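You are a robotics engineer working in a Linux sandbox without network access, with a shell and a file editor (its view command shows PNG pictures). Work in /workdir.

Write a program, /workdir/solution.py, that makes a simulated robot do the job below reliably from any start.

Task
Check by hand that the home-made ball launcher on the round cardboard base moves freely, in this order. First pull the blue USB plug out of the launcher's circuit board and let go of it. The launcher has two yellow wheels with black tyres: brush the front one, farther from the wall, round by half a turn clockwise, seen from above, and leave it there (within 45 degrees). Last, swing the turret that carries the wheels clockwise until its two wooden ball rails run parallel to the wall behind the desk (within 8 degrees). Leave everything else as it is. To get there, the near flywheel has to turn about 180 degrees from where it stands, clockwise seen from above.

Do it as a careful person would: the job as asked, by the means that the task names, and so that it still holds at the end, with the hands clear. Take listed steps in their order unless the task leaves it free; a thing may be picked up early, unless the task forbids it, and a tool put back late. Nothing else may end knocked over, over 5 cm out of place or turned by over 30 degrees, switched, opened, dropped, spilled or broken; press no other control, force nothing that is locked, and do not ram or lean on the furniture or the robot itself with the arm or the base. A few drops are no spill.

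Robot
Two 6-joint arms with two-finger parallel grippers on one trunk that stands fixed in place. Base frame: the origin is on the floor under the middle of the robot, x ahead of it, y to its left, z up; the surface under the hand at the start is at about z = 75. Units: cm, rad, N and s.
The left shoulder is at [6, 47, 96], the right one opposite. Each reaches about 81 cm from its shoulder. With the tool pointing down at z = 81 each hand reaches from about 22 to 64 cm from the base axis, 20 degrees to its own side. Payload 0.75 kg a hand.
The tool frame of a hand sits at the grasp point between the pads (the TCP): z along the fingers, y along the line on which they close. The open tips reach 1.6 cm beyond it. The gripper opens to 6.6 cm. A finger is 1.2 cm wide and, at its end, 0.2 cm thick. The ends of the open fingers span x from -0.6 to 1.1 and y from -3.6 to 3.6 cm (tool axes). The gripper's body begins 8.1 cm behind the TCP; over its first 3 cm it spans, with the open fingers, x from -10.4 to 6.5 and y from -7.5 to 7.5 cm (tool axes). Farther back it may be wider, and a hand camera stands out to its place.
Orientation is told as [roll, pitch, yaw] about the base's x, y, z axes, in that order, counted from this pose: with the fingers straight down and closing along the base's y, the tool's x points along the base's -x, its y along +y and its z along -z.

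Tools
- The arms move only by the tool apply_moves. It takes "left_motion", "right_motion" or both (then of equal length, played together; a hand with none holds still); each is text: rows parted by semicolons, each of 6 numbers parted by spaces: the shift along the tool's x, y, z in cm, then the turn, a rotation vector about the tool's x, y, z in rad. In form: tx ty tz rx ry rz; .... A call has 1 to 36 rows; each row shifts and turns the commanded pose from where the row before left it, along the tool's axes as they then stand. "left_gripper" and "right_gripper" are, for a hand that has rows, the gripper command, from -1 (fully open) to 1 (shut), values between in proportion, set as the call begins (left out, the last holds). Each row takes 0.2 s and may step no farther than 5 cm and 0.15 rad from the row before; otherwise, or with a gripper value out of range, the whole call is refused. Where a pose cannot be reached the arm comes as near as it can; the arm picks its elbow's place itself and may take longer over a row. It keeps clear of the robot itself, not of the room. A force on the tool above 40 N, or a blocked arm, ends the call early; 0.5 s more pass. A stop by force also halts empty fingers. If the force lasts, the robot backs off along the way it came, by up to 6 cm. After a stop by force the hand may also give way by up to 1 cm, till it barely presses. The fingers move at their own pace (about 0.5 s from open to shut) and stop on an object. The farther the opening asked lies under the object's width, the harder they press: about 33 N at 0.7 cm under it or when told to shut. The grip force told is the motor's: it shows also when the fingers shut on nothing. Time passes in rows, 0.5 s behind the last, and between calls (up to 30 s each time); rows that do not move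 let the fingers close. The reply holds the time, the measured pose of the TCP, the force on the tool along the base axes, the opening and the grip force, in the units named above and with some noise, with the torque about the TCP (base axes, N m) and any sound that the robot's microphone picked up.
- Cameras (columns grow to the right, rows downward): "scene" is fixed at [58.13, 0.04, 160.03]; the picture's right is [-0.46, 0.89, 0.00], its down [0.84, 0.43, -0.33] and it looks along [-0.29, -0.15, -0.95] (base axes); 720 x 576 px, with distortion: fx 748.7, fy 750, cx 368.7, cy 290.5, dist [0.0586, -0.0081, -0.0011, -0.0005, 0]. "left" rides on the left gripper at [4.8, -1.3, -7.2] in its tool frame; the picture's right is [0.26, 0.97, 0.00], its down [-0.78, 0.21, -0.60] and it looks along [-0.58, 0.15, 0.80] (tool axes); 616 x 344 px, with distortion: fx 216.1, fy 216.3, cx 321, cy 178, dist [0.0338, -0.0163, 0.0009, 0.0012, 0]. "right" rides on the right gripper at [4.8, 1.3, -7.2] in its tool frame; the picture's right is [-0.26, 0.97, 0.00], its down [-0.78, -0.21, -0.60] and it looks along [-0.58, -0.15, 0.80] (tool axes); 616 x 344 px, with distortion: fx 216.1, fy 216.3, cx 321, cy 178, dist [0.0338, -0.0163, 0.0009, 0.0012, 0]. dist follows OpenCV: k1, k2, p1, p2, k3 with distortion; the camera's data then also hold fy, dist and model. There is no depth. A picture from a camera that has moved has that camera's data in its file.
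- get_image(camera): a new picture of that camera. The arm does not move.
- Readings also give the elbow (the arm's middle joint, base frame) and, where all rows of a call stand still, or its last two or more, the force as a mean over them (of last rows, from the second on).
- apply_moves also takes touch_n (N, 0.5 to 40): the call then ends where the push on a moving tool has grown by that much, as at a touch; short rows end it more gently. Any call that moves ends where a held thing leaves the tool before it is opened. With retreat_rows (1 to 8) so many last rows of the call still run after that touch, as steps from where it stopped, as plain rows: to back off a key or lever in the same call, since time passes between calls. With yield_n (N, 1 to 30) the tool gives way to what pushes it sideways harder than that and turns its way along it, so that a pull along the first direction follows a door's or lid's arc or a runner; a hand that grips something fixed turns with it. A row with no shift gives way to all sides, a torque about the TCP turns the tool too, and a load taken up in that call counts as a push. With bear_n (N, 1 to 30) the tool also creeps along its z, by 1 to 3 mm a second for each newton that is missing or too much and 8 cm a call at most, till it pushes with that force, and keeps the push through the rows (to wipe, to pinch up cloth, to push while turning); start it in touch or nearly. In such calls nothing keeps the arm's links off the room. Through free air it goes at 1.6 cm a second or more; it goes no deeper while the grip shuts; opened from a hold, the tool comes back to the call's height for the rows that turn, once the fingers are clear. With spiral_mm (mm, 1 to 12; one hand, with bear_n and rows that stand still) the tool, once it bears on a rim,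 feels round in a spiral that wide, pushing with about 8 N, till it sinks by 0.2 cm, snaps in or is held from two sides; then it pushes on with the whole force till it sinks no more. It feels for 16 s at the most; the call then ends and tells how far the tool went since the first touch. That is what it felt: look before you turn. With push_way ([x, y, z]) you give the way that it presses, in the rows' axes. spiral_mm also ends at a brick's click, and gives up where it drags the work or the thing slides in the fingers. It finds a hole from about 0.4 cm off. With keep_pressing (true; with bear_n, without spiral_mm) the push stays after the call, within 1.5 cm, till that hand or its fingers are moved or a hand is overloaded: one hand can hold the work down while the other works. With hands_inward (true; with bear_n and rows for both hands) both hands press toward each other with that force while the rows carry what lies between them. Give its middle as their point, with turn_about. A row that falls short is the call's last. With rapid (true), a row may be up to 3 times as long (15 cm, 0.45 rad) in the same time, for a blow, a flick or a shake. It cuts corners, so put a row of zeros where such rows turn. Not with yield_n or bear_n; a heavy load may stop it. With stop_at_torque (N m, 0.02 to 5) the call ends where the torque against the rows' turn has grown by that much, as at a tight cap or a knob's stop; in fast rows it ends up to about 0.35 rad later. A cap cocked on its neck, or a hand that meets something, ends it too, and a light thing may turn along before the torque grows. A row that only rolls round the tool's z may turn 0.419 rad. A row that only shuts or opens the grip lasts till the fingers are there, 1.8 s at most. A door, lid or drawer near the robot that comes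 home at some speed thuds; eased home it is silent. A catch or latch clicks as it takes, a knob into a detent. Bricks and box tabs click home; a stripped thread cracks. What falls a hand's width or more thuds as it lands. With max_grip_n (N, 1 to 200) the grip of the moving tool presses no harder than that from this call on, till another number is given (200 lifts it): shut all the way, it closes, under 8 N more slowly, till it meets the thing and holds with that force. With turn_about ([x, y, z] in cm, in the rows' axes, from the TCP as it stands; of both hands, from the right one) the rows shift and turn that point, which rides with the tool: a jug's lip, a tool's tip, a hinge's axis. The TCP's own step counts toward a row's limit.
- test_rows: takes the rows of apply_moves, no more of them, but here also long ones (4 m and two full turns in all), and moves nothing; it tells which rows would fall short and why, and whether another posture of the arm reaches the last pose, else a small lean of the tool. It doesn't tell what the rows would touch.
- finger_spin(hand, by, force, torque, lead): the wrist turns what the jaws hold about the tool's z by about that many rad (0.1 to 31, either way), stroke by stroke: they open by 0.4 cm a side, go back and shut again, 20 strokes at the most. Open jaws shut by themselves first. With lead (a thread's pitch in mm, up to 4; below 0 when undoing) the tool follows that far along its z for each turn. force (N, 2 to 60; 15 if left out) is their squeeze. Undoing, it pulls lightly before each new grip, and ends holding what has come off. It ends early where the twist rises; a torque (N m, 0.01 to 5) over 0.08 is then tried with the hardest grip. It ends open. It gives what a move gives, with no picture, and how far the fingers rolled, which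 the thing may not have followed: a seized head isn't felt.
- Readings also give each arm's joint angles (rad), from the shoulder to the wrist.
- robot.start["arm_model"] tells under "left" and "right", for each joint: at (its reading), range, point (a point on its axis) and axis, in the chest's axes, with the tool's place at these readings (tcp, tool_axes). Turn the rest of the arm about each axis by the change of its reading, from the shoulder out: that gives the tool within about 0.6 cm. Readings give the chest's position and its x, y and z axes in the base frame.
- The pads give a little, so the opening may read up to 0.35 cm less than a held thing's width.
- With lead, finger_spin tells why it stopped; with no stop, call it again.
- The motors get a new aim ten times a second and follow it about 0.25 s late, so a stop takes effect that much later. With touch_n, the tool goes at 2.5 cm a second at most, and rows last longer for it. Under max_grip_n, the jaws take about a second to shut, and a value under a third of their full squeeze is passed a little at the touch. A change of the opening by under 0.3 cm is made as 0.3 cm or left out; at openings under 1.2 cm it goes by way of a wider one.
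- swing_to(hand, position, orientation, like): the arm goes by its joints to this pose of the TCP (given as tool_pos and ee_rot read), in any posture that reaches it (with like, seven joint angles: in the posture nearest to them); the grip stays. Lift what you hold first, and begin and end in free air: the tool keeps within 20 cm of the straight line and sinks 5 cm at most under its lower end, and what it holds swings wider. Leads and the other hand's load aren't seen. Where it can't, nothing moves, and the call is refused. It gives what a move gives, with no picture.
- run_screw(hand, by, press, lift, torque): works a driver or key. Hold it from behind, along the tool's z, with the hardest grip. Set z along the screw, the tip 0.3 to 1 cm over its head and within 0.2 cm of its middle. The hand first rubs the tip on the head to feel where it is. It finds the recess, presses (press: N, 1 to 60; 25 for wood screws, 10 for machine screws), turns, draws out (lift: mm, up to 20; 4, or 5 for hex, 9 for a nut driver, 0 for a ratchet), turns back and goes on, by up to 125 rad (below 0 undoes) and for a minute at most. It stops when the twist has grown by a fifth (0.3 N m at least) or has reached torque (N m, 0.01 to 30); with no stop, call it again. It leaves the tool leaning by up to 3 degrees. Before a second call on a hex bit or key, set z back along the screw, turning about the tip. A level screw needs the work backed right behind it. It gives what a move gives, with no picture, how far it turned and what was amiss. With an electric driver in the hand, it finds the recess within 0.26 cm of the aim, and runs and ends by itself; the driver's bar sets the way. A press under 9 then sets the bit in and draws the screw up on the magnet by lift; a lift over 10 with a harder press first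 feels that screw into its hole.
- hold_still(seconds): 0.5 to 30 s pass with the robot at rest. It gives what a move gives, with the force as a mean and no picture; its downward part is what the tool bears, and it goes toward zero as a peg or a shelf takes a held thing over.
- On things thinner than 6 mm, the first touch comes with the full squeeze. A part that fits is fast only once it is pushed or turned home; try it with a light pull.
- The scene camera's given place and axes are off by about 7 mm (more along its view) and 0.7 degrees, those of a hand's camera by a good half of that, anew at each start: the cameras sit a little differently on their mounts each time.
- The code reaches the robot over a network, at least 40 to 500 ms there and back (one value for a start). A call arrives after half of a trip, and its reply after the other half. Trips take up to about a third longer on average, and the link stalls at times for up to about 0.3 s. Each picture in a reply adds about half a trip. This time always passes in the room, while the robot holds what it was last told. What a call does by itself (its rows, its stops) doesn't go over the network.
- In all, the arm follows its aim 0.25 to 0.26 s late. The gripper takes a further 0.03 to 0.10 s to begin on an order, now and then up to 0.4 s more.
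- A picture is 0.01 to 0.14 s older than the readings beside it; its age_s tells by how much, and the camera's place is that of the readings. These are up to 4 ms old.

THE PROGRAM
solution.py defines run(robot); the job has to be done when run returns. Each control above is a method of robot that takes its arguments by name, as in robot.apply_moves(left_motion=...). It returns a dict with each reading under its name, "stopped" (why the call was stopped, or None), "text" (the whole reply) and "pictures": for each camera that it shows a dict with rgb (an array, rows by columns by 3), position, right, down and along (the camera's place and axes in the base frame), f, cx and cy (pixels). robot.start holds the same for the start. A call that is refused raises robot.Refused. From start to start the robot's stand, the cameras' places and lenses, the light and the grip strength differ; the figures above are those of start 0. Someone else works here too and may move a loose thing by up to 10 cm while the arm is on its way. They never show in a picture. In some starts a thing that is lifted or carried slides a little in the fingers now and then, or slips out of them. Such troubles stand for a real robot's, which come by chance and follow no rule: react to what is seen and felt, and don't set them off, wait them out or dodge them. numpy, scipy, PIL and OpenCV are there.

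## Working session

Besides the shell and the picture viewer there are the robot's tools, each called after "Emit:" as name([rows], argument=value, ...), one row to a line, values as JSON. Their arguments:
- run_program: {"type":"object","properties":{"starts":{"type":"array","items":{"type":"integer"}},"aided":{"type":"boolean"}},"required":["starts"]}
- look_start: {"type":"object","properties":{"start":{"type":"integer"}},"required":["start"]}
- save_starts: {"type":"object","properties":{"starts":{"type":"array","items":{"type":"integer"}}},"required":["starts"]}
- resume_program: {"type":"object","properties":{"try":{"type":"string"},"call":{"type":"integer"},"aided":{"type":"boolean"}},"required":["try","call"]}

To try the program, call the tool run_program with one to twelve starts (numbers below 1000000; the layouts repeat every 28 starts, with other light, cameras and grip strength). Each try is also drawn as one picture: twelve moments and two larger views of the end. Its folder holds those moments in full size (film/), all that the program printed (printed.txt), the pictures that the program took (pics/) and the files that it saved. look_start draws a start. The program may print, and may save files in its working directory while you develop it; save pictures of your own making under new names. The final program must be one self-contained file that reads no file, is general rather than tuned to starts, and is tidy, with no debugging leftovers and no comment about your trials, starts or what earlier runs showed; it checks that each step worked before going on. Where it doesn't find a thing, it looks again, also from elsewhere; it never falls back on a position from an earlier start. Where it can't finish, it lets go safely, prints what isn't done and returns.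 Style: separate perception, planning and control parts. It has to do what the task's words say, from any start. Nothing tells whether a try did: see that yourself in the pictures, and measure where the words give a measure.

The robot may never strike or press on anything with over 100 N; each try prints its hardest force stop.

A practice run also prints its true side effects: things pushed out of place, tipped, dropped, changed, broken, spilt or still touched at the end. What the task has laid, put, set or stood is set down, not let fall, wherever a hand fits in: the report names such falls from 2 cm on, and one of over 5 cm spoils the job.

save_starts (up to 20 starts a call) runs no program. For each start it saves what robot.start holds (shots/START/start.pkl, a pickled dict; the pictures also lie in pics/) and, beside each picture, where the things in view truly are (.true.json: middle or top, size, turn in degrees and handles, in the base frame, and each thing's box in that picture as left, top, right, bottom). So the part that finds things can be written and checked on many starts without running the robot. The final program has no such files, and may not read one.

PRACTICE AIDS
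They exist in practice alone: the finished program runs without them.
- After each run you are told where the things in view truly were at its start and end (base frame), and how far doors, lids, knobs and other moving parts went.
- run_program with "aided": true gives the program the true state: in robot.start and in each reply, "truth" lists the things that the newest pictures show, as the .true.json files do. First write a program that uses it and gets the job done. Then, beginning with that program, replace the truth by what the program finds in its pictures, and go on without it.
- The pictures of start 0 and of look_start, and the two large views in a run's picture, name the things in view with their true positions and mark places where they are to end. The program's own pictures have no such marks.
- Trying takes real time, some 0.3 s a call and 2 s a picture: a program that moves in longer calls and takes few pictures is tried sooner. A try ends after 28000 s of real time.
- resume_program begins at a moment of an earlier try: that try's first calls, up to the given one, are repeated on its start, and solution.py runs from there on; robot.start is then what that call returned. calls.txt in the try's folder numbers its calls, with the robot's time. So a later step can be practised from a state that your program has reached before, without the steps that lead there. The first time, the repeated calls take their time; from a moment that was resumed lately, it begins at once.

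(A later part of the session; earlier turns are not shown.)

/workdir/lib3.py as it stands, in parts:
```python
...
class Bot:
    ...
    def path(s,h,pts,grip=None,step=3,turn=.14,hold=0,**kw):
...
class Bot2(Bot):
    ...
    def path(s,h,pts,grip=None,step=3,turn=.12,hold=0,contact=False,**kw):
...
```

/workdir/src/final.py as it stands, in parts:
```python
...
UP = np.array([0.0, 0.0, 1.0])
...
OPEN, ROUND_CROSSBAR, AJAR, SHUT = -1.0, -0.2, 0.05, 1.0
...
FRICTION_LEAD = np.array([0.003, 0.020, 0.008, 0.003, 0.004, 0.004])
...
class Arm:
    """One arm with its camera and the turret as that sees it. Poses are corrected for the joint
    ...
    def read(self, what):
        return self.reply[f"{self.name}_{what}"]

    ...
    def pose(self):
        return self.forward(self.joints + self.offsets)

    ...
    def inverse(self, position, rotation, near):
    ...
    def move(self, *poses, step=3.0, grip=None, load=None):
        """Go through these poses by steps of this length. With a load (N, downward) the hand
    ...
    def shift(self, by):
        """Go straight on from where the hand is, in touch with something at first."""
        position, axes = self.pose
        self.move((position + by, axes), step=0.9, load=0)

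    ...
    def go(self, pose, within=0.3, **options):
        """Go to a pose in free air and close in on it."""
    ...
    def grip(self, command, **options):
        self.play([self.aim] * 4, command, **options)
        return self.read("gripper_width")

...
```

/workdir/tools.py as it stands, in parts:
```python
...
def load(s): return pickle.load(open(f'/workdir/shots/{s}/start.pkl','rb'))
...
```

View /workdir/v/a.png

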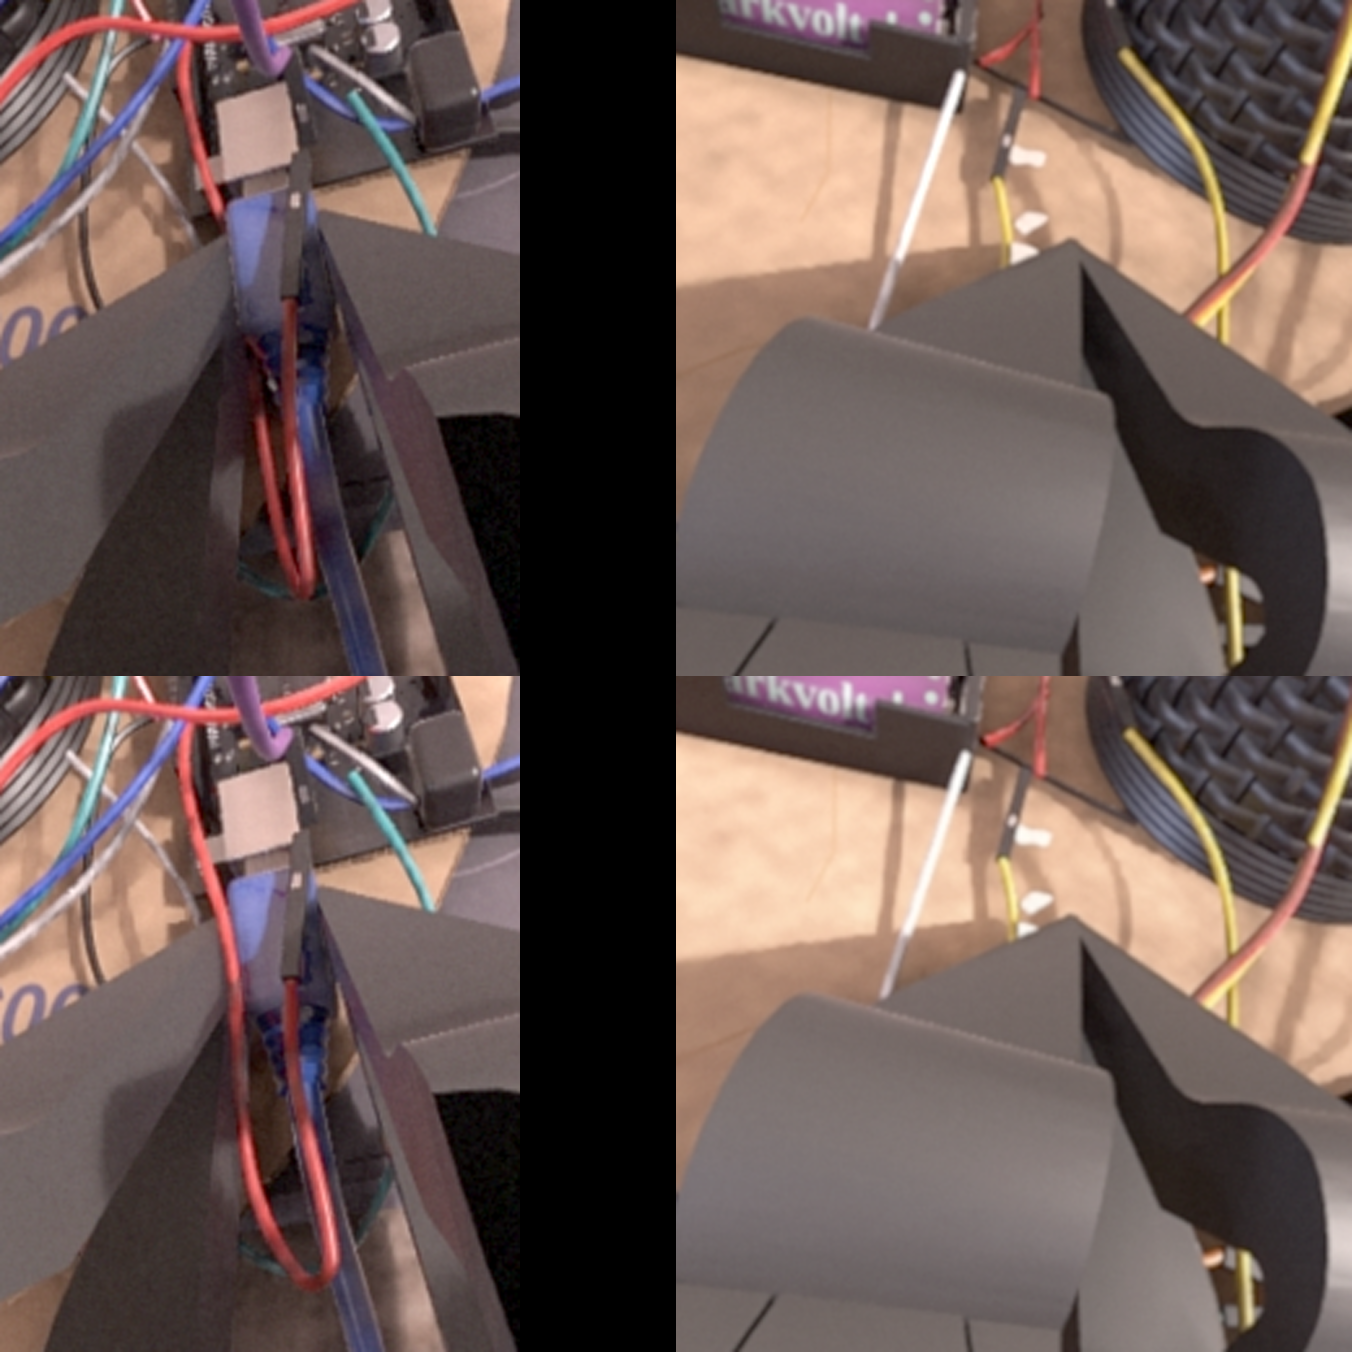

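View /workdir/v/b.png

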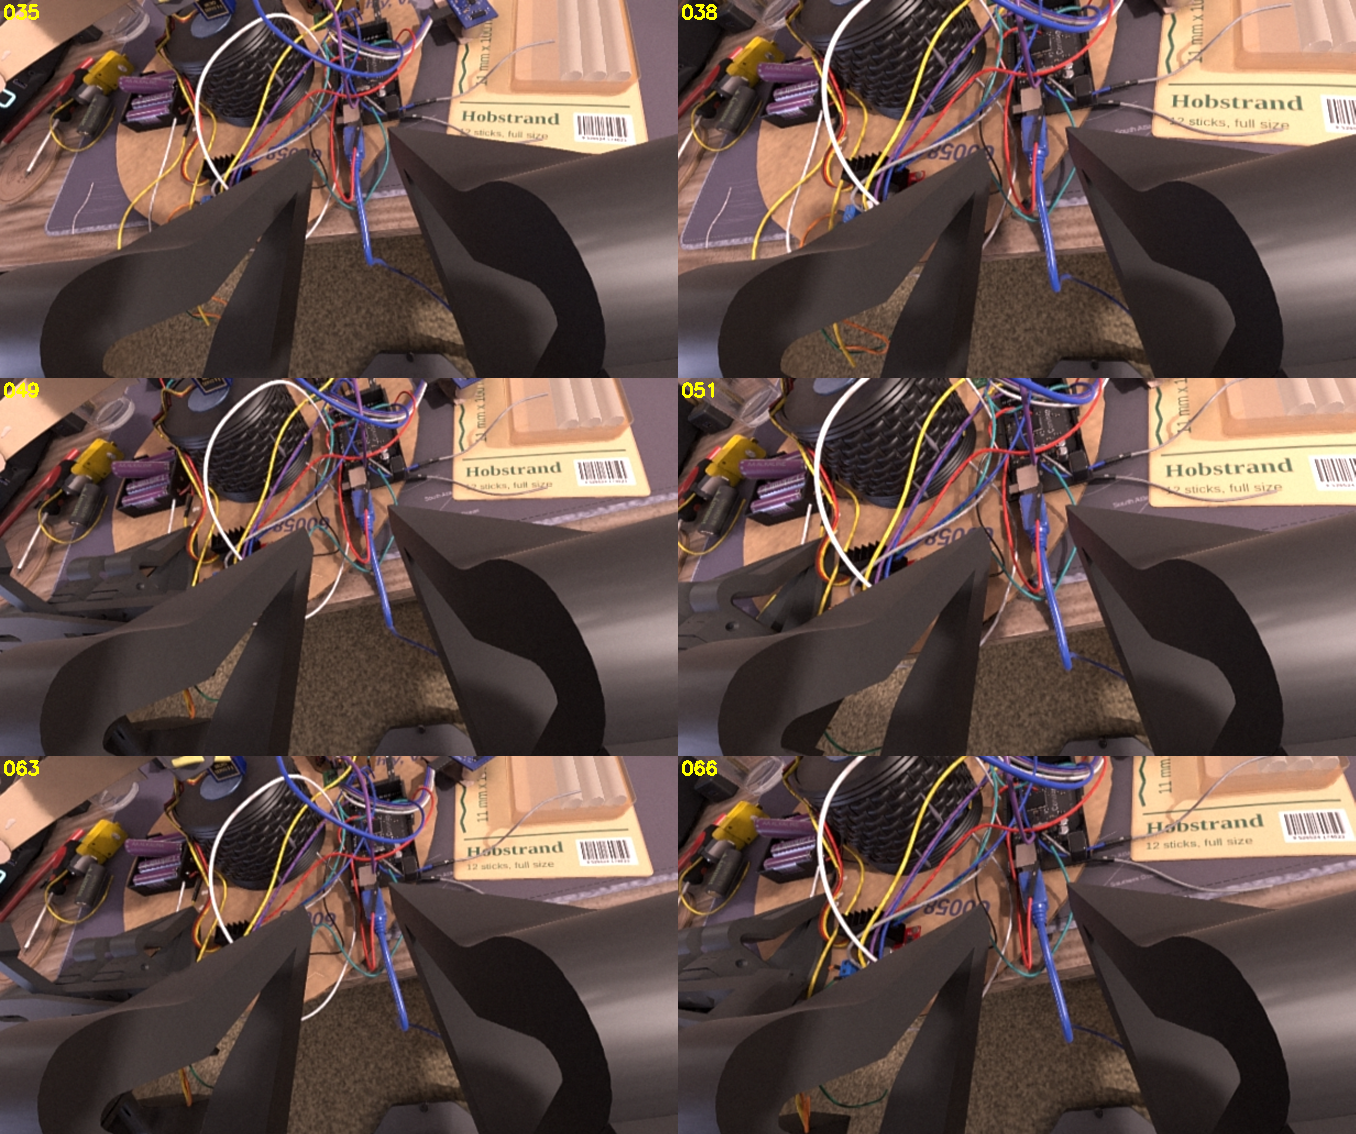

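```bash
cd /workdir && cat > t_wire.py <<'E'
import sys,glob,pickle,numpy as np,os
np.set_printoptions(precision=1,suppress=True,linewidth=190,floatmode='fixed',sign=' ')
for d in sorted(sum([glob.glob(f'runs/{r}_*') for r in sys.argv[1:]],[])):
    if not os.path.exists(d+'/log.pkl'): continue
    with open(d+'/log.pkl','rb') as h: L=pickle.load(h)
    ks=[k for k,r in enumerate(L) if r.get('args',{}).get('max_grip_n')==200]
    for k in ks:
        T=lambda j:L[j].get('truth') or []
        pl=next((t for t in T(k-3) if t['name']=='usb plug'),None)
        if not pl: continue
        a=np.radians(pl['yaw']+90); R=np.array([[np.cos(a),np.sin(a),0],[-np.sin(a),np.cos(a),0],[0,0,1]])
        def wire(j):
            c=[R@(np.array(t['centre'])-pl['centre']) for t in T(j) if t['name']=='jumper wire']
            return min(c,key=lambda c:np.linalg.norm(c-[-1.1,0.8,0.8])) if c else None
        pop=[j-k for j in range(k,min(k+6,len(L))) if 'pop' in str(L[j].get('heard'))]
        print(d[5:].ljust(14),'yaw',pl['yaw'],'before',wire(k-3),'down',wire(k-1),'grip',wire(k),'w',L[k]['right_gripper_width'],'tcp',R@(np.array(L[k-1]['right_tool_pos'])-pl['centre']),'pop',pop)
E
python t_wire.py 025 026 028 037 039; python - <<'E'
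import pickle
L=pickle.load(open('/workdir/runs/039_start49/log.pkl','rb'))
for t in L[44]['truth']:
    if t['name'] in('jumper wire','usb plug') and abs(t['centre'][1])<4: print(t)
E
```

```text
025_start4     yaw -90.0 before [-1.1  0.9  0.9] down [-1.1  0.9  0.8] grip [-1.1  0.6  0.8] w 1.24 tcp [-0.9  0.4  0.6] pop [1]
025_start5     yaw -90.0 before [-1.1  0.9  0.9] down [-1.1  0.9  0.9] grip [-1.1  0.6  0.8] w 1.26 tcp [-0.6 -0.7  0.1] pop [1]
025_start6     yaw -90.0 before [-1.1  0.9  0.9] down [-1.1  0.9  0.9] grip [-1.1  0.5  0.8] w 1.25 tcp [-1.5  1.8  0.9] pop [1]
025_start7     yaw -90.0 before [-1.1  0.9  0.9] down [-1.1  0.9  0.9] grip [-1.1  0.6  0.8] w 1.25 tcp [-1.5  0.8  0.3] pop [1]
025_start8     yaw -90.0 before [-1.1  0.9  0.9] down [-1.1  0.9  0.8] grip [-1.1  0.5  0.8] w 1.25 tcp [-1.7  0.3  0.3] pop [1]
026_start10    yaw -90.0 before [-1.1  0.9  0.9] down [-1.1  0.9  0.9] grip [-1.1  0.5  0.8] w 1.22 tcp [-1.1 -1.2 -0.1] pop [1]
026_start11    yaw -90.0 before [-1.1  0.9  0.9] down [-1.1  0.9  0.9] grip [-1.1  0.5  0.8] w 1.26 tcp [-0.5 -2.1 -0.4] pop [1]
026_start12    yaw -90.0 before [-1.1  0.9  0.9] down [-1.1  0.9  0.9] grip [-1.1  0.6  0.8] w 1.22 tcp [-1.5  2.7  1.3] pop [1]
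026_start13    yaw -90.0 before [-1.1  0.9  0.9] down [-1.1  0.9  0.8] grip [-1.1  0.5  0.8] w 1.24 tcp [-1.2  1.0  0.9] pop [1]
026_start14    yaw -90.0 before [-1.1  0.9  0.9] down [-1.1  0.9  0.9] grip [-1.1  0.6  0.8] w 1.25 tcp [-0.3  0.0  0.8] pop [1]
026_start15    yaw -90.0 before [-1.1  0.9  0.9] down [-1.1  0.9  0.9] grip [-1.1  0.6  0.8] w 1.24 tcp [-1.6  0.9  0.5] pop [1]
026_start16    yaw -90.0 before [-1.1  0.9  0.9] down [-1.1  0.9  0.9] grip [-1.1  0.5  0.8] w 1.25 tcp [-0.3  0.2  1.1] pop [1]
026_start17    yaw -90.0 before [-1.1  0.9  0.9] down [-1.1  0.9  0.8] grip [-1.1  0.6  0.8] w 1.26 tcp [-0.4 -0.7  0.3] pop [1]
026_start18    yaw -90.0 before [-1.1  0.9  0.9] down [-1.1  0.9  0.9] grip [-1.1  0.5  0.8] w 1.23 tcp [-0.9  1.1  0.9] pop [1]
026_start19    yaw -90.0 before [-1.1  0.9  0.9] down [-1.1  0.9  0.8] grip [-1.1  0.6  0.8] w 1.26 tcp [-0.3 -0.5  0.5] pop [1]
026_start20    yaw -90.0 before [-1.1  0.9  0.9] down [-1.1  0.9  0.9] grip [-1.1  0.6  0.8] w 1.25 tcp [ 0.3 -1.6  0.5] pop [1]
026_start9     yaw -90.0 before [-1.1  0.9  0.9] down [-1.1  0.9  0.9] grip [-1.1  0.6  0.9] w 1.25 tcp [-0.2 -0.5  1.0] pop [1]
028_start0     yaw -90.0 before [-1.1  0.9  0.9] down [-1.1  0.9  0.8] grip [-1.1  0.6  0.8] w 1.25 tcp [-1.0 -2.1 -0.7] pop []
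028_start0     yaw -93.0 before [-1.2  0.7  0.9] down [-1.2  0.7  0.9] grip [-1.2  0.4  0.8] w 1.25 tcp [-0.8 -2.1 -0.7] pop [1]
028_start21    yaw -90.0 before [-1.1  0.9  0.9] down [-1.1  0.9  0.9] grip [-1.1  0.6  0.9] w 1.24 tcp [-1.0  0.5  0.6] pop []
028_start21    yaw -93.0 before [-1.2  0.6  0.9] down [-1.2  0.6  0.9] grip [-1.2  0.4  0.8] w 1.24 tcp [-1.1  0.3  0.6] pop [1]
028_start22    yaw -90.0 before [-1.1  0.9  0.9] down [-1.1  0.9  0.9] grip [-1.1  0.6  0.8] w 1.25 tcp [-1.2  0.1  0.4] pop []
028_start22    yaw -93.0 before [-1.2  0.6  0.9] down [-1.2  0.6  0.9] grip [-1.0  0.4  0.8] w 1.23 tcp [-1.3  0.2  0.4] pop [1]
037_start10    yaw -90.0 before [-1.1  0.9  0.8] down [-1.1  0.9  0.9] grip [-1.1  0.5  0.8] w 1.22 tcp [-1.0 -1.3 -0.2] pop [1]
037_start101   yaw -90.0 before [-1.1  0.9  0.9] down [-1.1  0.9  0.9] grip [-1.1  0.6  0.8] w 1.26 tcp [-0.4 -0.5  0.4] pop [1]
037_start13    yaw -90.0 before [-1.1  0.9  0.9] down [-1.1  0.9  0.9] grip [-1.1  0.6  0.8] w 1.24 tcp [-1.3  1.2  1.0] pop [1]
037_start30    yaw -90.0 before [-1.1  0.9  0.9] down [-1.1  0.9  0.9] grip [-1.1  0.6  0.8] w 1.25 tcp [-2.1  1.2  0.2] pop [1]
037_start808   yaw -90.0 before [-1.1  0.9  0.9] down [-1.1  0.9  0.8] grip [-1.0  0.5  0.8] w 1.23 tcp [-0.1 -1.5  0.1] pop [1]
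037_start909   yaw -90.0 before [-1.1  0.9  0.9] down [-1.1  0.8  0.8] grip [-1.1  0.5  0.8] w 1.26 tcp [-1.3  1.0  1.1] pop [1]
039_start49    yaw -90.0 before [-1.1  0.9  0.9] down [-1.1  0.9  0.9] grip [-1.1  0.5  0.9] w 1.25 tcp [-0.9  0.4  0.6] pop [1]
{'name': 'usb plug', 'centre': [50.3, -0.9, 76.7], 'size': [1.4, 1.2, 4.4], 'yaw': -90.0, 'tilt': 90, 'foot_top_z': [76.1, 77.3]}
{'name': 'jumper wire', 'centre': [49.2, 0.0, 77.6], 'corners': [[54.3, 0.0, 77.7], [54.3, 0.0, 77.7], [45.7, -0.3, 77.3], [45.8, -0.6, 77.4]], 'top_z': 77.8}
{'name': 'jumper wire', 'centre': [48.4, 0.1, 76.3], 'corners': [[52.5, -2.4, 77.5], [47.4, 5.1, 76.2], [47.4, 5.1, 76.2], [48.8, -3.0, 76.1]], 'top_z': 77.5}
{'name': 'jumper wire', 'centre': [51.5, -0.6, 83.3], 'corners': [[54.0, 4.0, 85.3], [54.0, 4.0, 85.3], [48.8, -1.9, 83.5], [50.3, -2.0, 84.6]], 'top_z': 85.4}
{'name': 'jumper wire', 'centre': [52.0, -1.9, 83.2], 'corners': [[57.6, -4.4, 78.0], [54.9, 3.1, 85.6], [48.5, -0.6, 85.7], [50.8, -4.0, 81.8]], 'top_z': 86.5}
{'name': 'jumper wire', 'centre': [48.6, 3.1, 75.8], 'corners': [[57.6, 3.8, 75.9], [44.0, 9.5, 76.3], [43.6, 3.7, 75.8], [53.4, 1.3, 75.8]], 'top_z': 76.3}
```

```bash
cd /workdir && cat > solution.py <<'E'
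import numpy as np
def run(robot):
    s=robot.start
    print(s['right_tool_pos'],s['right_gripper_width'],s['right_ft_force'])
    r=robot.get_image(camera='right')
    for t in r.get('truth') or []:
        if t['name']=='jumper wire' and np.linalg.norm(np.array(t['centre'])-[49.2,0,77.3])<1: print(t)
E
```

```text
(no output)
```

Emit:
resume_program(try="038_start49", call=44, aided=true)

```text
start 49: the program ran to its end; ended at 83 s after 1 calls; force stops 0; side effects: launcher is still touched; jumper is still touched; jumper is still touched; picture: runs/048_start49/film.png
truly, at the start (base frame, cm): usb plug middle [50.3, -0.9, 76.7], turned -90.0 degrees; near flywheel middle [53.1, 5.1, 90.0], turned to -0.0 degrees (shut 0.0, open 360.0); launcher turret middle [54.3, 17.1, 97.4], turned to 20.0 degrees (shut 0.0, open 30.0); jumper wire middle [51.5, -0.6, 83.3]; jumper wire middle [42.3, 12.7, 74.6]; jumper wire middle [47.9, 11.5, 76.6]; jumper wire middle [42.0, 13.6, 74.1]; jumper wire middle [52.9, 4.8, 81.0]; jumper wire middle [52.0, -1.9, 83.2]; jumper wire middle [47.5, 15.1, 75.9]; jumper wire middle [46.8, 17.7, 75.2]; jumper wire middle [49.2, 0.0, 77.6]; jumper wire middle [48.6, 3.1, 75.8]; jumper wire middle [48.4, 0.1, 76.3]; far flywheel middle [63.0, 8.7, 90.2], turned to -0.0 degrees (shut 0.0, open 360.0); jumper wire middle [50.2, -9.2, 75.5]
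truly, at the end (base frame, cm): usb plug middle [50.3, -0.9, 76.7], turned -90.0 degrees; near flywheel middle [53.1, 5.1, 90.0], turned to -0.0 degrees (shut 0.0, open 360.0); launcher turret middle [54.3, 17.1, 97.4], turned to 20.0 degrees (shut 0.0, open 30.0); jumper wire middle [49.3, 0.1, 77.0]; jumper wire middle [48.5, 0.1, 76.3]; jumper wire middle [47.9, 12.1, 76.9]; jumper wire middle [47.5, 15.1, 75.9]; jumper wire middle [48.6, 3.1, 75.8]; jumper wire middle [46.8, 17.7, 75.2]; jumper wire middle [51.5, -0.6, 83.3]; jumper wire middle [52.0, -1.9, 83.2]; AA battery middle [57.4, 18.8, 76.6], turned -92.0 degrees; jumper wire middle [52.9, 4.8, 81.0]; jumper wire middle [42.7, 13.8, 75.6]; jumper wire middle [50.2, -9.2, 75.5]; AA battery middle [58.9, 18.7, 76.6], turned 88.0 degrees
truly, parts that move: near flywheel turns from 0 (shut) to 360 (open) degrees: -0 at the start, -0 to -0 on the way, -0 at the end; launcher turret turns from 0 (shut) to 30 (open) degrees: 20 at the start, 20 to 20 on the way, 20 at the end; far flywheel turns from 0 (shut) to 360 (open) degrees: -0 at the start, -0 to -0 on the way, -0 at the end
[49.44, -0.42, 77.23] 3.1 [-10.8, -17.1, 9.1]
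{'name': 'jumper wire', 'centre': [49.3, 0.0, 77.0], 'corners': [[54.3, 0.0, 77.7], [54.3, 0.0, 77.7], [45.8, -0.2, 76.7], [45.9, -0.5, 76.9]], 'top_z': 77.7}
```

Emit:
resume_program(try="039_start49", call=46, aided=true)

```text
start 49: the program ran to its end; ended at 87 s after 1 calls; force stops 0; side effects: launcher is still touched; jumper is still touched; picture: runs/049_start49/film.png
truly, at the start (base frame, cm): usb plug middle [50.3, -0.9, 76.7], turned -90.0 degrees; near flywheel middle [53.1, 5.1, 90.0], turned to -0.0 degrees (shut 0.0, open 360.0); launcher turret middle [54.3, 17.1, 97.4], turned to 20.0 degrees (shut 0.0, open 30.0); jumper wire middle [51.5, -0.6, 83.3]; jumper wire middle [42.3, 12.7, 74.6]; jumper wire middle [47.9, 11.5, 76.6]; jumper wire middle [42.0, 13.6, 74.1]; jumper wire middle [52.9, 4.8, 81.0]; jumper wire middle [52.0, -1.9, 83.2]; jumper wire middle [47.5, 15.1, 75.9]; jumper wire middle [46.8, 17.7, 75.2]; jumper wire middle [49.2, 0.0, 77.6]; jumper wire middle [48.6, 3.1, 75.8]; jumper wire middle [48.4, 0.1, 76.3]; far flywheel middle [63.0, 8.7, 90.2], turned to -0.0 degrees (shut 0.0, open 360.0); jumper wire middle [50.2, -9.2, 75.5]
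truly, at the end (base frame, cm): usb plug middle [50.3, -0.9, 76.7], turned -90.0 degrees; near flywheel middle [53.1, 5.1, 90.0], turned to -0.0 degrees (shut 0.0, open 360.0); launcher turret middle [54.3, 17.1, 97.4], turned to 20.0 degrees (shut 0.0, open 30.0); jumper wire middle [49.2, 0.0, 77.6]; jumper wire middle [48.5, 0.1, 76.3]; jumper wire middle [47.5, 15.1, 75.9]; jumper wire middle [47.9, 12.2, 76.8]; jumper wire middle [48.6, 3.1, 75.8]; jumper wire middle [46.8, 17.7, 75.2]; jumper wire middle [51.5, -0.6, 83.3]; jumper wire middle [52.0, -1.9, 83.2]; AA battery middle [57.4, 18.8, 76.6], turned -92.0 degrees; jumper wire middle [52.9, 4.8, 81.0]; jumper wire middle [50.2, -9.2, 75.5]; jumper wire middle [42.5, 13.6, 75.6]; AA battery middle [58.9, 18.7, 76.6], turned 88.0 degrees
truly, parts that move: near flywheel turns from 0 (shut) to 360 (open) degrees: -0 at the start, -0 to -0 on the way, -0 at the end; launcher turret turns from 0 (shut) to 30 (open) degrees: 20 at the start, 20 to 20 on the way, 20 at the end; far flywheel turns from 0 (shut) to 360 (open) degrees: -0 at the start, -0 to -0 on the way, -0 at the end
[49.44, -0.47, 77.25] 3.1 [-9.9, -14.8, 8.4]
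{'name': 'jumper wire', 'centre': [49.2, 0.0, 77.6], 'corners': [[54.3, 0.0, 77.7], [54.3, 0.0, 77.7], [45.7, -0.3, 77.3], [45.8, -0.6, 77.4]], 'top_z': 77.8}
```

```bash
cd /workdir && cat > src/exp5.py <<'E'

def run(robot):
    np.set_printoptions(precision=1,suppress=True,linewidth=170,floatmode='fixed')
    arm=Arm(robot,'right')
    j=arm.joints
    pos,ax=arm.pose
    arm.aim=j+np.sign(arm.inverse(pos+[0.3,0,-1.0],ax,j)-j)*FRICTION_LEAD
    robot.get_image(camera='right')
    def show(tag):
        r=arm.reply; L=r.get('truth') or []; T={t['name']:t for t in L}
        p=np.array(T['usb plug']['centre'])
        w=min([np.array(t['centre'])-p for t in L if t['name']=='jumper wire'],key=lambda c:np.linalg.norm(c-[-1.1,0.8,0.7]))
        print(tag.ljust(8),arm.pose[0]-pos,'F',np.array(r.get('right_mean force',r['right_ft_force'])),'w',r['right_gripper_width'],r.get('heard') or '','plug',p,'wire',w,T.get('launcher turret',{}).get('pivot'))
    at=lambda x,y,z:(pos+[x,y,z],ax)
    def pull(tag):
        arm.grip(SHUT,max_grip_n=200); show(tag)
        p,a=arm.pose
        arm.move((p-[1.8,0,0.1],a),step=0.5,load=8); show('pull')
        if 'pop' in str(arm.reply.get('heard')): return True
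        arm.move((p,a),step=0.5,load=0); show('back')
        arm.grip(AJAR); arm.shift(3*UP); show('lifted')
    for name,poses,opening in TESTS:
        for k,p in enumerate(poses): arm.go(at(*p),within=0.15,step=0.7,grip=opening)
        show('down')
        if pull(name): break
    robot.get_image(camera='right')
E
(cat src/final.py src/exp5.py; echo "TESTS=[('same',[],AJAR),('high.5',[(-0.3,0,1.8),(0,0,0.5)],AJAR),('high.8',[(-0.3,0,1.8),(0,0,0.8)],AJAR),('narrow',[(-0.3,0.1,1.8),(0,0.1,-0.4)],0.42)]") > solution.py
```

```text
(no output)
```

Emit:
resume_program(try="038_start49", call=44, aided=true)

```text
start 49: the program crashed; ended at 126 s after 25 calls; force stops 1, the hardest at 40 N; side effects: launcher is still touched; usb plug is still touched; jumper is still touched; picture: runs/050_start49/film.png
truly, at the start (base frame, cm): usb plug middle [50.3, -0.9, 76.7], turned -90.0 degrees; near flywheel middle [53.1, 5.1, 90.0], turned to -0.0 degrees (shut 0.0, open 360.0); launcher turret middle [54.3, 17.1, 97.4], turned to 20.0 degrees (shut 0.0, open 30.0); jumper wire middle [51.5, -0.6, 83.3]; jumper wire middle [42.3, 12.7, 74.6]; jumper wire middle [47.9, 11.5, 76.6]; jumper wire middle [42.0, 13.6, 74.1]; jumper wire middle [52.9, 4.8, 81.0]; jumper wire middle [52.0, -1.9, 83.2]; jumper wire middle [47.5, 15.1, 75.9]; jumper wire middle [46.8, 17.7, 75.2]; jumper wire middle [49.2, 0.0, 77.6]; jumper wire middle [48.6, 3.1, 75.8]; jumper wire middle [48.4, 0.1, 76.3]; far flywheel middle [63.0, 8.7, 90.2], turned to -0.0 degrees (shut 0.0, open 360.0); jumper wire middle [50.2, -9.2, 75.5]
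truly, at the end (base frame, cm): usb plug middle [49.7, -1.1, 76.6], turned -86.0 degrees; near flywheel middle [52.6, 4.9, 90.0], turned to 0.1 degrees (shut 0.0, open 360.0); launcher turret middle [54.3, 16.9, 97.4], turned to 20.1 degrees (shut 0.0, open 30.0); jumper wire middle [48.6, -0.2, 76.9]; jumper wire middle [47.7, 0.2, 76.3]; jumper wire middle [47.4, 15.2, 75.9]; jumper wire middle [47.6, 11.8, 76.6]; jumper wire middle [48.0, 3.2, 75.8]; jumper wire middle [50.6, -0.7, 83.3]; jumper wire middle [51.1, -2.0, 83.2]; jumper wire middle [46.9, 18.1, 75.3]; jumper wire middle [52.3, 4.7, 81.0]; AA battery middle [57.4, 18.5, 76.6], turned -95.0 degrees; sensor lead middle [57.0, -3.9, 77.9]; sensor lead middle [57.3, -3.9, 78.0]; jumper wire middle [42.7, 14.7, 75.7]
truly, parts that move: near flywheel turns from 0 (shut) to 360 (open) degrees: -0 at the start, -0 to 0.1 on the way, 0.1 at the end; launcher turret turns from 0 (shut) to 30 (open) degrees: 20 at the start, 19.9 to 20.2 on the way, 20.1 at the end; far flywheel turns from 0 (shut) to 360 (open) degrees: -0 at the start, -0 to -0 on the way, -0 at the end
1] F [22.0 23.2 -0.2] w 1.25  plug [49.2 -1.1 76.7] wire [-1.0  0.6  0.3] [58.9, 7.3, 84.8]
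back     [-0.5 -0.0 -0.0] F [-22.3 -26.3  14.1] w 1.27  plug [49.9 -0.9 76.7] wire [-1.2  0.6  0.2] [59.2, 7.5, 84.8]
lifted   [-0.1  0.1  2.5] F [ 10.8  20.0 -11.8] w 3.17  plug [49.9 -1.0 76.7] wire [-1.2  0.8  0.3] [59.2, 7.6, 84.8]
down     [-0.0 -0.0  0.5] F [-10.9 -17.2   7.9] w 3.17  plug [49.9 -1.0 76.7] wire [-1.2  0.8  0.3] [59.2, 7.6, 84.8]
high.5   [ 0.0 -0.1  0.4] F [-12.7 -19.3   9.6] w 1.32  plug [50.0 -1.0 76.7] wire [-1.2  0.7  0.3] [59.3, 7.6, 84.8]
pull     [-1.0 -0.4  0.4] F [22.6 24.1 -7.8] w 1.27  plug [48.9 -1.2 76.7] wire [-1.1  0.6  0.2] [58.6, 7.0, 84.8]
back     [-0.3 -0.2  0.4] F [-21.8 -28.5  13.7] w 1.3  plug [49.6 -1.1 76.7] wire [-1.1  0.8  0.2] [59.0, 7.4, 84.8]
lifted   [-0.1  0.0  3.1] F [ 11.4  20.4 -11.4] w 3.1  plug [49.6 -1.1 76.7] wire [-1.1  0.9  0.2] [59.1, 7.4, 84.8]
down     [-0.1  0.0  0.8] F [-11.1 -16.8   8.6] w 3.1  plug [49.6 -1.1 76.7] wire [-1.1  0.9  0.2] [59.1, 7.4, 84.8]
high.8   [ 0.2 -0.2  0.8] F [-11.7 -17.4   9.3] w 1.42  plug [49.7 -1.1 76.7] wire [-1.1  0.9  0.2] [59.2, 7.5, 84.8]
pull     [-0.9 -0.5  0.9] F [22.1 23.8 -7.1] w 1.39  plug [48.6 -1.4 76.7] wire [-1.0  1.0  0.2] [58.5, 6.9, 84.8]
back     [-0.1 -0.4  0.8] F [-21.2 -25.6  13.2] w 1.39  plug [49.4 -1.3 76.7] wire [-1.1  1.0  0.2] [59.0, 7.3, 84.8]
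lifted   [ 0.0 -0.1  3.5] F [ 11.6  20.0 -10.9] w 3.1  plug [49.4 -1.2 76.7] wire [-1.1  1.0  0.2] [59.0, 7.3, 84.8]
Traceback (most recent call last):
  File "solution.py", line 957, in run
    for k,p in enumerate(poses): arm.go(at(*p),within=0.15,step=0.7,grip=opening)
                                 ~~~~~~^^^^^^^^^^^^^^^^^^^^^^^^^^^^^^^^^^^^^^^^^^
  File "solution.py", line 617, in go
    self.move(pose, **options)
    ~~~~~~~~~^^^^^^^^^^^^^^^^^
  File "solution.py", line 596, in move
    if self.play(aims, grip) and load is None:
       ~~~~~~~~~^^^^^^^^^^^^
  File "solution.py", line 564, in play
    raise Failure(f"the {self.name} hand was stopped ({self.reply['stopped']})")
<run_path>.Failure: the right hand was stopped (stopped in row 3 (right hand): the force on the tool passed its limit at 40 N (the readings are from after the stop); the commanded pose is now the measured one)
```

```bash
cd /workdir && python - <<'E'
s=open('src/exp5.py').read()
a=s.index("    def pull(tag)")
s=s[:a]+'''    for n in range(3):
        arm.grip(SHUT,max_grip_n=200); show('grip')
        p,a=arm.pose
        arm.move((p-[1.8,0,0.1],a),step=0.5,load=8); show('pull')
        if 'pop' in str(arm.reply.get('heard')): break
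        p=arm.pose[0]
        arm.grip(AJAR); arm.grip(SHUT,max_grip_n=LIGHT); show('light')
        arm.move((p+[0,0,1.0],a),step=0.3,load=0); show('up1')
        arm.move((p+[0,0,1.8],a),step=0.3,load=0); show('up2')
        arm.grip(-0.3); arm.go((p+[-0.3,0.4,2.0],a),within=0.2); show('above')
        arm.go((p+[0,0.3,0],a),within=0.2,step=0.7); arm.go((p,a),within=0.2,grip=AJAR); show('down')
    robot.get_image(camera='right')
'''
s=s.replace("'F',np.array(r.get('right_mean force',r['right_ft_force'])),","'F',np.round(r.get('right_mean force',r['right_ft_force'])).astype(int),")
open('src/exp6.py','w').write(s)
E
(cat src/final.py src/exp6.py; echo "LIGHT=2") > solution.py
```

```text
(no output)
```

Emit:
resume_program(try="038_start49", call=44, aided=true)

```text
start 49: the program ran to its end; ended at 164 s after 40 calls; force stops 0; side effects: launcher is still touched; jumper is still touched; jumper is still touched; jumper is still touched; jumper is still touched; jumper is still touched; picture: runs/051_start49/film.png
truly, at the start (base frame, cm): usb plug middle [50.3, -0.9, 76.7], turned -90.0 degrees; near flywheel middle [53.1, 5.1, 90.0], turned to -0.0 degrees (shut 0.0, open 360.0); launcher turret middle [54.3, 17.1, 97.4], turned to 20.0 degrees (shut 0.0, open 30.0); jumper wire middle [51.5, -0.6, 83.3]; jumper wire middle [42.3, 12.7, 74.6]; jumper wire middle [47.9, 11.5, 76.6]; jumper wire middle [42.0, 13.6, 74.1]; jumper wire middle [52.9, 4.8, 81.0]; jumper wire middle [52.0, -1.9, 83.2]; jumper wire middle [47.5, 15.1, 75.9]; jumper wire middle [46.8, 17.7, 75.2]; jumper wire middle [49.2, 0.0, 77.6]; jumper wire middle [48.6, 3.1, 75.8]; jumper wire middle [48.4, 0.1, 76.3]; far flywheel middle [63.0, 8.7,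 90.2], turned to -0.0 degrees (shut 0.0, open 360.0); jumper wire middle [50.2, -9.2, 75.5]
truly, at the end (base frame, cm): usb plug middle [46.6, -1.5, 76.7], turned -90.0 degrees; near flywheel middle [50.4, 4.3, 90.0], turned to 0.2 degrees (shut 0.0, open 360.0); launcher turret middle [53.8, 15.9, 97.4], turned to 18.7 degrees (shut 0.0, open 30.0); jumper wire middle [45.7, -0.9, 77.4]; jumper wire middle [45.0, -0.1, 76.0]; jumper wire middle [45.7, 3.0, 75.9]; jumper wire middle [46.6, 15.0, 75.9]; jumper wire middle [46.4, 11.9, 76.7]; AA battery middle [56.9, 17.0, 76.6], turned -101.0 degrees; jumper wire middle [48.1, -2.5, 83.1]; jumper wire middle [47.8, -1.1, 83.3]; jumper wire middle [52.1, 21.4, 75.8]; AA battery middle [58.4, 16.7, 76.6], turned 79.0 degrees; jumper wire middle [45.3, -9.4, 75.4]; jumper wire middle [50.2, 4.0, 81.0]; AA battery middle [59.9, 16.9, 77.4], turned -101.0 degrees
truly, parts that move: near flywheel turns from 0 (shut) to 360 (open) degrees: -0 at the start, -0 to 0.2 on the way, 0.2 at the end; launcher turret turns from 0 (shut) to 30 (open) degrees: 20 at the start, 18.7 to 20 on the way, 18.7 at the end; far flywheel turns from 0 (shut) to 360 (open) degrees: -0 at the start, -0 to -0 on the way, -0 at the end
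grip     [ 0.0  0.0 -0.0] F [-11 -15   8] w 1.27  plug [50.4 -0.9 76.7] wire [-1.1  0.6  0.3] [59.6, 7.9, 84.8]
pull     [-1.1 -0.3  0.1] F [22 23  0] w 1.25  plug [49.2 -1.1 76.7] wire [-1.0  0.6  0.3] [58.9, 7.3, 84.8]
light    [-2.0 -0.3 -0.2] F [3 5 0] w 1.49  plug [49.1 -1.2 76.7] wire [-1.0  0.6  0.3] [58.9, 7.2, 84.8]
up1      [-1.9 -0.1 -0.1] F [ -6  -2 -11] w 1.44  plug [49.2 -1.1 76.7] wire [-1.1  0.6  0.4] [58.9, 7.2, 84.8]
up2      [-1.8 -0.4  0.3] F [ 6 14 -9] w 1.49  plug [49.2 -1.2 76.9] wire [-1.1  0.6  0.4] [58.9, 7.2, 84.8]
above    [-1.4  0.2  2.2] F [ 4  8 -8] w 4.27  plug [49.2 -1.2 76.8] wire [-1.1  0.7  0.4] [58.9, 7.2, 84.8]
down     [-1.1 -0.4  0.1] F [ 10  20 -11] w 3.05  plug [49.2 -1.2 76.8] wire [-1.1  0.7  0.4] [58.9, 7.2, 84.8]
grip     [-1.3 -0.4  0.0] F [ 9 17 -6] w 1.3  plug [49.2 -1.2 76.7] wire [-1.1  0.6  0.5] [58.9, 7.2, 84.8]
pull     [-2.4 -0.6  0.1] F [21 24 -1] w 1.3  plug [47.9 -1.5 76.7] wire [-1.0  0.7  0.5] [58.1, 6.5, 84.8]
light    [-3.3 -0.6 -0.3] F [ 5  6 -1] w 1.42  plug [47.8 -1.5 76.6] wire [-1.0  0.6  0.6] [58.1, 6.5, 84.8]
up1      [-3.3 -0.5 -0.1] F [  3  15 -13] w 1.44  plug [47.8 -1.4 76.8] wire [-0.9  0.6  0.4] [58.1, 6.5, 84.8]
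up2      [-3.2 -0.5  0.2] F [  8  20 -13] w 1.44  plug [47.8 -1.4 76.8] wire [-0.9  0.6  0.6] [58.1, 6.5, 84.8]
above    [-2.8 -0.1  2.0] F [ 1  0 -7] w 4.25  plug [47.8 -1.4 76.8] wire [-0.9  0.7  0.5] [58.1, 6.5, 84.8]
down     [-2.4 -0.8 -0.1] F [3 5 4] w 3.02  plug [47.9 -1.4 76.8] wire [-1.0  0.7  0.5] [58.1, 6.5, 84.8]
grip     [-2.5 -0.6 -0.1] F [-1 -2  5] w 1.3  plug [47.8 -1.5 76.6] wire [-0.9  0.6  0.7] [58.1, 6.5, 84.8]
pull     [-3.8 -0.8 -0.3] F [19 24 -8] w 1.3  plug [46.6 -1.7 76.5] wire [-0.9  0.6  0.8] [57.3, 5.9, 84.8]
light    [-4.5 -0.8 -0.2] F [ 5  7 -2] w 1.42  plug [46.5 -1.7 76.5] wire [-0.9  0.6  0.8] [57.2, 5.9, 84.8]
up1      [-4.4 -0.7  0.0] F [ -5  -2 -10] w 1.42  plug [46.5 -1.6 76.7] wire [-0.9  0.6  0.7] [57.2, 5.9, 84.8]
up2      [-4.5 -0.7  0.2] F [  7  20 -18] w 1.44  plug [46.6 -1.6 76.8] wire [-0.9  0.6  0.7] [57.2, 5.9, 84.8]
above    [-4.2 -0.4  1.8] F [ 2  3 -8] w 4.32  plug [46.6 -1.6 76.7] wire [-1.0  0.7  0.7] [57.2, 5.9, 84.8]
down     [-3.8 -0.7 -0.2] F [4 6 7] w 3.12  plug [46.6 -1.5 76.7] wire [-0.9  0.6  0.7] [57.3, 5.9, 84.8]
```

```bash
cd /workdir && cat runs/051_start49/printed.txt
```

```text
grip     [ 0.0  0.0 -0.0] F [-11 -15   8] w 1.27  plug [50.4 -0.9 76.7] wire [-1.1  0.6  0.3] [59.6, 7.9, 84.8]
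pull     [-1.1 -0.3  0.1] F [22 23  0] w 1.25  plug [49.2 -1.1 76.7] wire [-1.0  0.6  0.3] [58.9, 7.3, 84.8]
light    [-2.0 -0.3 -0.2] F [3 5 0] w 1.49  plug [49.1 -1.2 76.7] wire [-1.0  0.6  0.3] [58.9, 7.2, 84.8]
up1      [-1.9 -0.1 -0.1] F [ -6  -2 -11] w 1.44  plug [49.2 -1.1 76.7] wire [-1.1  0.6  0.4] [58.9, 7.2, 84.8]
up2      [-1.8 -0.4  0.3] F [ 6 14 -9] w 1.49  plug [49.2 -1.2 76.9] wire [-1.1  0.6  0.4] [58.9, 7.2, 84.8]
above    [-1.4  0.2  2.2] F [ 4  8 -8] w 4.27  plug [49.2 -1.2 76.8] wire [-1.1  0.7  0.4] [58.9, 7.2, 84.8]
down     [-1.1 -0.4  0.1] F [ 10  20 -11] w 3.05  plug [49.2 -1.2 76.8] wire [-1.1  0.7  0.4] [58.9, 7.2, 84.8]
grip     [-1.3 -0.4  0.0] F [ 9 17 -6] w 1.3  plug [49.2 -1.2 76.7] wire [-1.1  0.6  0.5] [58.9, 7.2, 84.8]
pull     [-2.4 -0.6  0.1] F [21 24 -1] w 1.3  plug [47.9 -1.5 76.7] wire [-1.0  0.7  0.5] [58.1, 6.5, 84.8]
light    [-3.3 -0.6 -0.3] F [ 5  6 -1] w 1.42  plug [47.8 -1.5 76.6] wire [-1.0  0.6  0.6] [58.1, 6.5, 84.8]
up1      [-3.3 -0.5 -0.1] F [  3  15 -13] w 1.44  plug [47.8 -1.4 76.8] wire [-0.9  0.6  0.4] [58.1, 6.5, 84.8]
up2      [-3.2 -0.5  0.2] F [  8  20 -13] w 1.44  plug [47.8 -1.4 76.8] wire [-0.9  0.6  0.6] [58.1, 6.5, 84.8]
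above    [-2.8 -0.1  2.0] F [ 1  0 -7] w 4.25  plug [47.8 -1.4 76.8] wire [-0.9  0.7  0.5] [58.1, 6.5, 84.8]
down     [-2.4 -0.8 -0.1] F [3 5 4] w 3.02  plug [47.9 -1.4 76.8] wire [-1.0  0.7  0.5] [58.1, 6.5, 84.8]
grip     [-2.5 -0.6 -0.1] F [-1 -2  5] w 1.3  plug [47.8 -1.5 76.6] wire [-0.9  0.6  0.7] [58.1, 6.5, 84.8]
pull     [-3.8 -0.8 -0.3] F [19 24 -8] w 1.3  plug [46.6 -1.7 76.5] wire [-0.9  0.6  0.8] [57.3, 5.9, 84.8]
light    [-4.5 -0.8 -0.2] F [ 5  7 -2] w 1.42  plug [46.5 -1.7 76.5] wire [-0.9  0.6  0.8] [57.2, 5.9, 84.8]
up1      [-4.4 -0.7  0.0] F [ -5  -2 -10] w 1.42  plug [46.5 -1.6 76.7] wire [-0.9  0.6  0.7] [57.2, 5.9, 84.8]
up2      [-4.5 -0.7  0.2] F [  7  20 -18] w 1.44  plug [46.6 -1.6 76.8] wire [-0.9  0.6  0.7] [57.2, 5.9, 84.8]
above    [-4.2 -0.4  1.8] F [ 2  3 -8] w 4.32  plug [46.6 -1.6 76.7] wire [-1.0  0.7  0.7] [57.2, 5.9, 84.8]
down     [-3.8 -0.7 -0.2] F [4 6 7] w 3.12  plug [46.6 -1.5 76.7] wire [-0.9  0.6  0.7] [57.3, 5.9, 84.8]
```

```bash
cd /workdir && python - <<'E'
s=open('src/exp6.py').read()
a=s.index("    for n in range(3)")
s=s[:a]+'''    show('start')
    arm.go(at(-0.5,0.4,0.8),within=0.2,grip=-0.2); show('aside')
    arm.go(at(0,0.4,0),within=0.2); show('above')
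    arm.go(at(0.3,0.4,-1.8),within=0.25,step=0.7); show('down')
    arm.go(at(0.3,0.0,-1.8),within=0.25,grip=AJAR); show('centre')
    arm.grip(SHUT,max_grip_n=200); show('grip')
    p,a=arm.pose
    arm.move((p-[1.8,0,0.1],a),step=0.5,load=8); show('pull')
'''
open('src/exp7.py','w').write(s)
E
(cat src/final.py src/exp7.py) > solution.py
```

```text
(no output)
```

Emit:
resume_program(try="038_start49", call=43, aided=true)

```text
start 49: the program ran to its end; ended at 95 s after 9 calls; force stops 0; side effects: launcher is still touched; usb plug is still touched; jumper is still touched; picture: runs/052_start49/film.png
truly, at the start (base frame, cm): usb plug middle [50.3, -0.9, 76.7], turned -90.0 degrees; near flywheel middle [53.1, 5.1, 90.0], turned to -0.0 degrees (shut 0.0, open 360.0); launcher turret middle [54.3, 17.1, 97.4], turned to 20.0 degrees (shut 0.0, open 30.0); jumper wire middle [51.5, -0.6, 83.3]; jumper wire middle [42.3, 12.7, 74.6]; jumper wire middle [47.9, 11.5, 76.6]; jumper wire middle [42.0, 13.6, 74.1]; jumper wire middle [52.9, 4.8, 81.0]; jumper wire middle [52.0, -1.9, 83.2]; jumper wire middle [47.5, 15.1, 75.9]; jumper wire middle [46.8, 17.7, 75.2]; jumper wire middle [49.2, 0.0, 77.6]; jumper wire middle [48.6, 3.1, 75.8]; jumper wire middle [48.4, 0.1, 76.3]; far flywheel middle [63.0, 8.7, 90.2], turned to -0.0 degrees (shut 0.0, open 360.0); jumper wire middle [50.2, -9.2, 75.5]
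truly, at the end (base frame, cm): usb plug middle [48.7, -1.4, 76.4], turned -89.0 degrees; near flywheel middle [53.1, 5.0, 90.0], turned to -0.0 degrees (shut 0.0, open 360.0); launcher turret middle [54.3, 17.1, 97.4], turned to 20.0 degrees (shut 0.0, open 30.0); jumper wire middle [48.4, 0.0, 76.2]; jumper wire middle [49.2, -0.8, 77.5]; jumper wire middle [47.5, 15.0, 75.9]; jumper wire middle [47.8, 12.1, 76.9]; jumper wire middle [48.6, 3.1, 75.8]; jumper wire middle [46.8, 17.7, 75.2]; jumper wire middle [51.4, -0.7, 83.3]; AA battery middle [57.4, 18.8, 76.6], turned -92.0 degrees; jumper wire middle [52.0, -2.0, 83.2]; jumper wire middle [50.2, -9.2, 75.5]; jumper wire middle [42.6, 13.8, 75.6]; AA battery middle [58.9, 18.7, 76.6], turned 88.0 degrees; jumper wire middle [52.9, 4.8, 81.0]
truly, parts that move: near flywheel turns from 0 (shut) to 360 (open) degrees: -0 at the start, -0 to -0 on the way, -0 at the end; launcher turret turns from 0 (shut) to 30 (open) degrees: 20 at the start, 20 to 20 on the way, 20 at the end; far flywheel turns from 0 (shut) to 360 (open) degrees: -0 at the start, -0 to -0 on the way, -0 at the end
start    [0.0 0.0 0.0] F [-11 -17   8] w 3.1  plug [50.3 -0.9 76.7] wire [-1.1  0.9  0.9] [59.6, 7.9, 84.8]
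aside    [-0.4  0.3  0.8] F [-1  0  5] w 4.01  plug [50.3 -0.9 76.7] wire [-1.1  0.9  0.9] [59.6, 7.9, 84.8]
above    [-0.1  0.5 -0.0] F [ -9 -18   8] w 4.01  plug [50.3 -0.9 76.7] wire [-1.1  0.9  0.9] [59.6, 7.9, 84.8]
down     [ 0.3  0.3 -1.6] F [-12 -18  11] w 3.96  plug [50.3 -0.9 76.7] wire [-1.1  0.9  0.9] [59.6, 7.9, 84.8]
centre   [ 0.3  0.2 -1.6] F [ 10  21 -11] w 2.98  plug [50.3 -0.9 76.7] wire [-1.1  0.9  0.9] [59.6, 7.9, 84.8]
grip     [ 0.3  0.2 -1.7] F [ 6 12 -4] w 1.25  plug [50.3 -0.9 76.7] wire [-1.1  0.4  0.9] [59.6, 7.9, 84.8]
pull     [-1.2 -0.4 -1.9] F [14 18  1] w 1.25 pop plug [48.8 -1.4 76.4] wire [-0.4  1.4 -0.2] [59.6, 7.9, 84.8]
```

```bash
cd /workdir && python - <<'E'
s=open('src/exp7.py').read()
a=s.index("    show('start')")
s=s[:a]+'''    g=lambda w:1-w/3.3
    def green():
        L=arm.reply['truth']; print('   green',[(t['centre'],t['corners']) for t in L if t['name']=='jumper wire' and np.linalg.norm(np.array(t['centre'])-[48.4,0.1,76.3])<0.7])
    for w,y in CASES:
        arm.go(at(-0.5,y,0.8),within=0.2,grip=g(w))
        arm.go(at(0,y,0),within=0.12)
        arm.go(at(0.3,y,-1.8),within=0.25,step=0.7); show(f'down {w} {y}'); green()
        robot.get_image(camera='right')
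        if (w,y)!=CASES[-1]: arm.shift(2.6*UP)
    arm.grip(SHUT,max_grip_n=200); show('grip'); green()
    robot.get_image(camera='right')
    p,a=arm.pose
    arm.move((p-[1.8,0,0.1],a),step=0.5,load=8); show('pull')
'''
open('src/exp8.py','w').write(s)
E
(cat src/final.py src/exp8.py; echo "CASES=[(3.6,0.5),(3.6,0.8),(3.6,1.0),(4.0,0.0),(4.6,0.0)]") > solution.py
```

```text
(no output)
```

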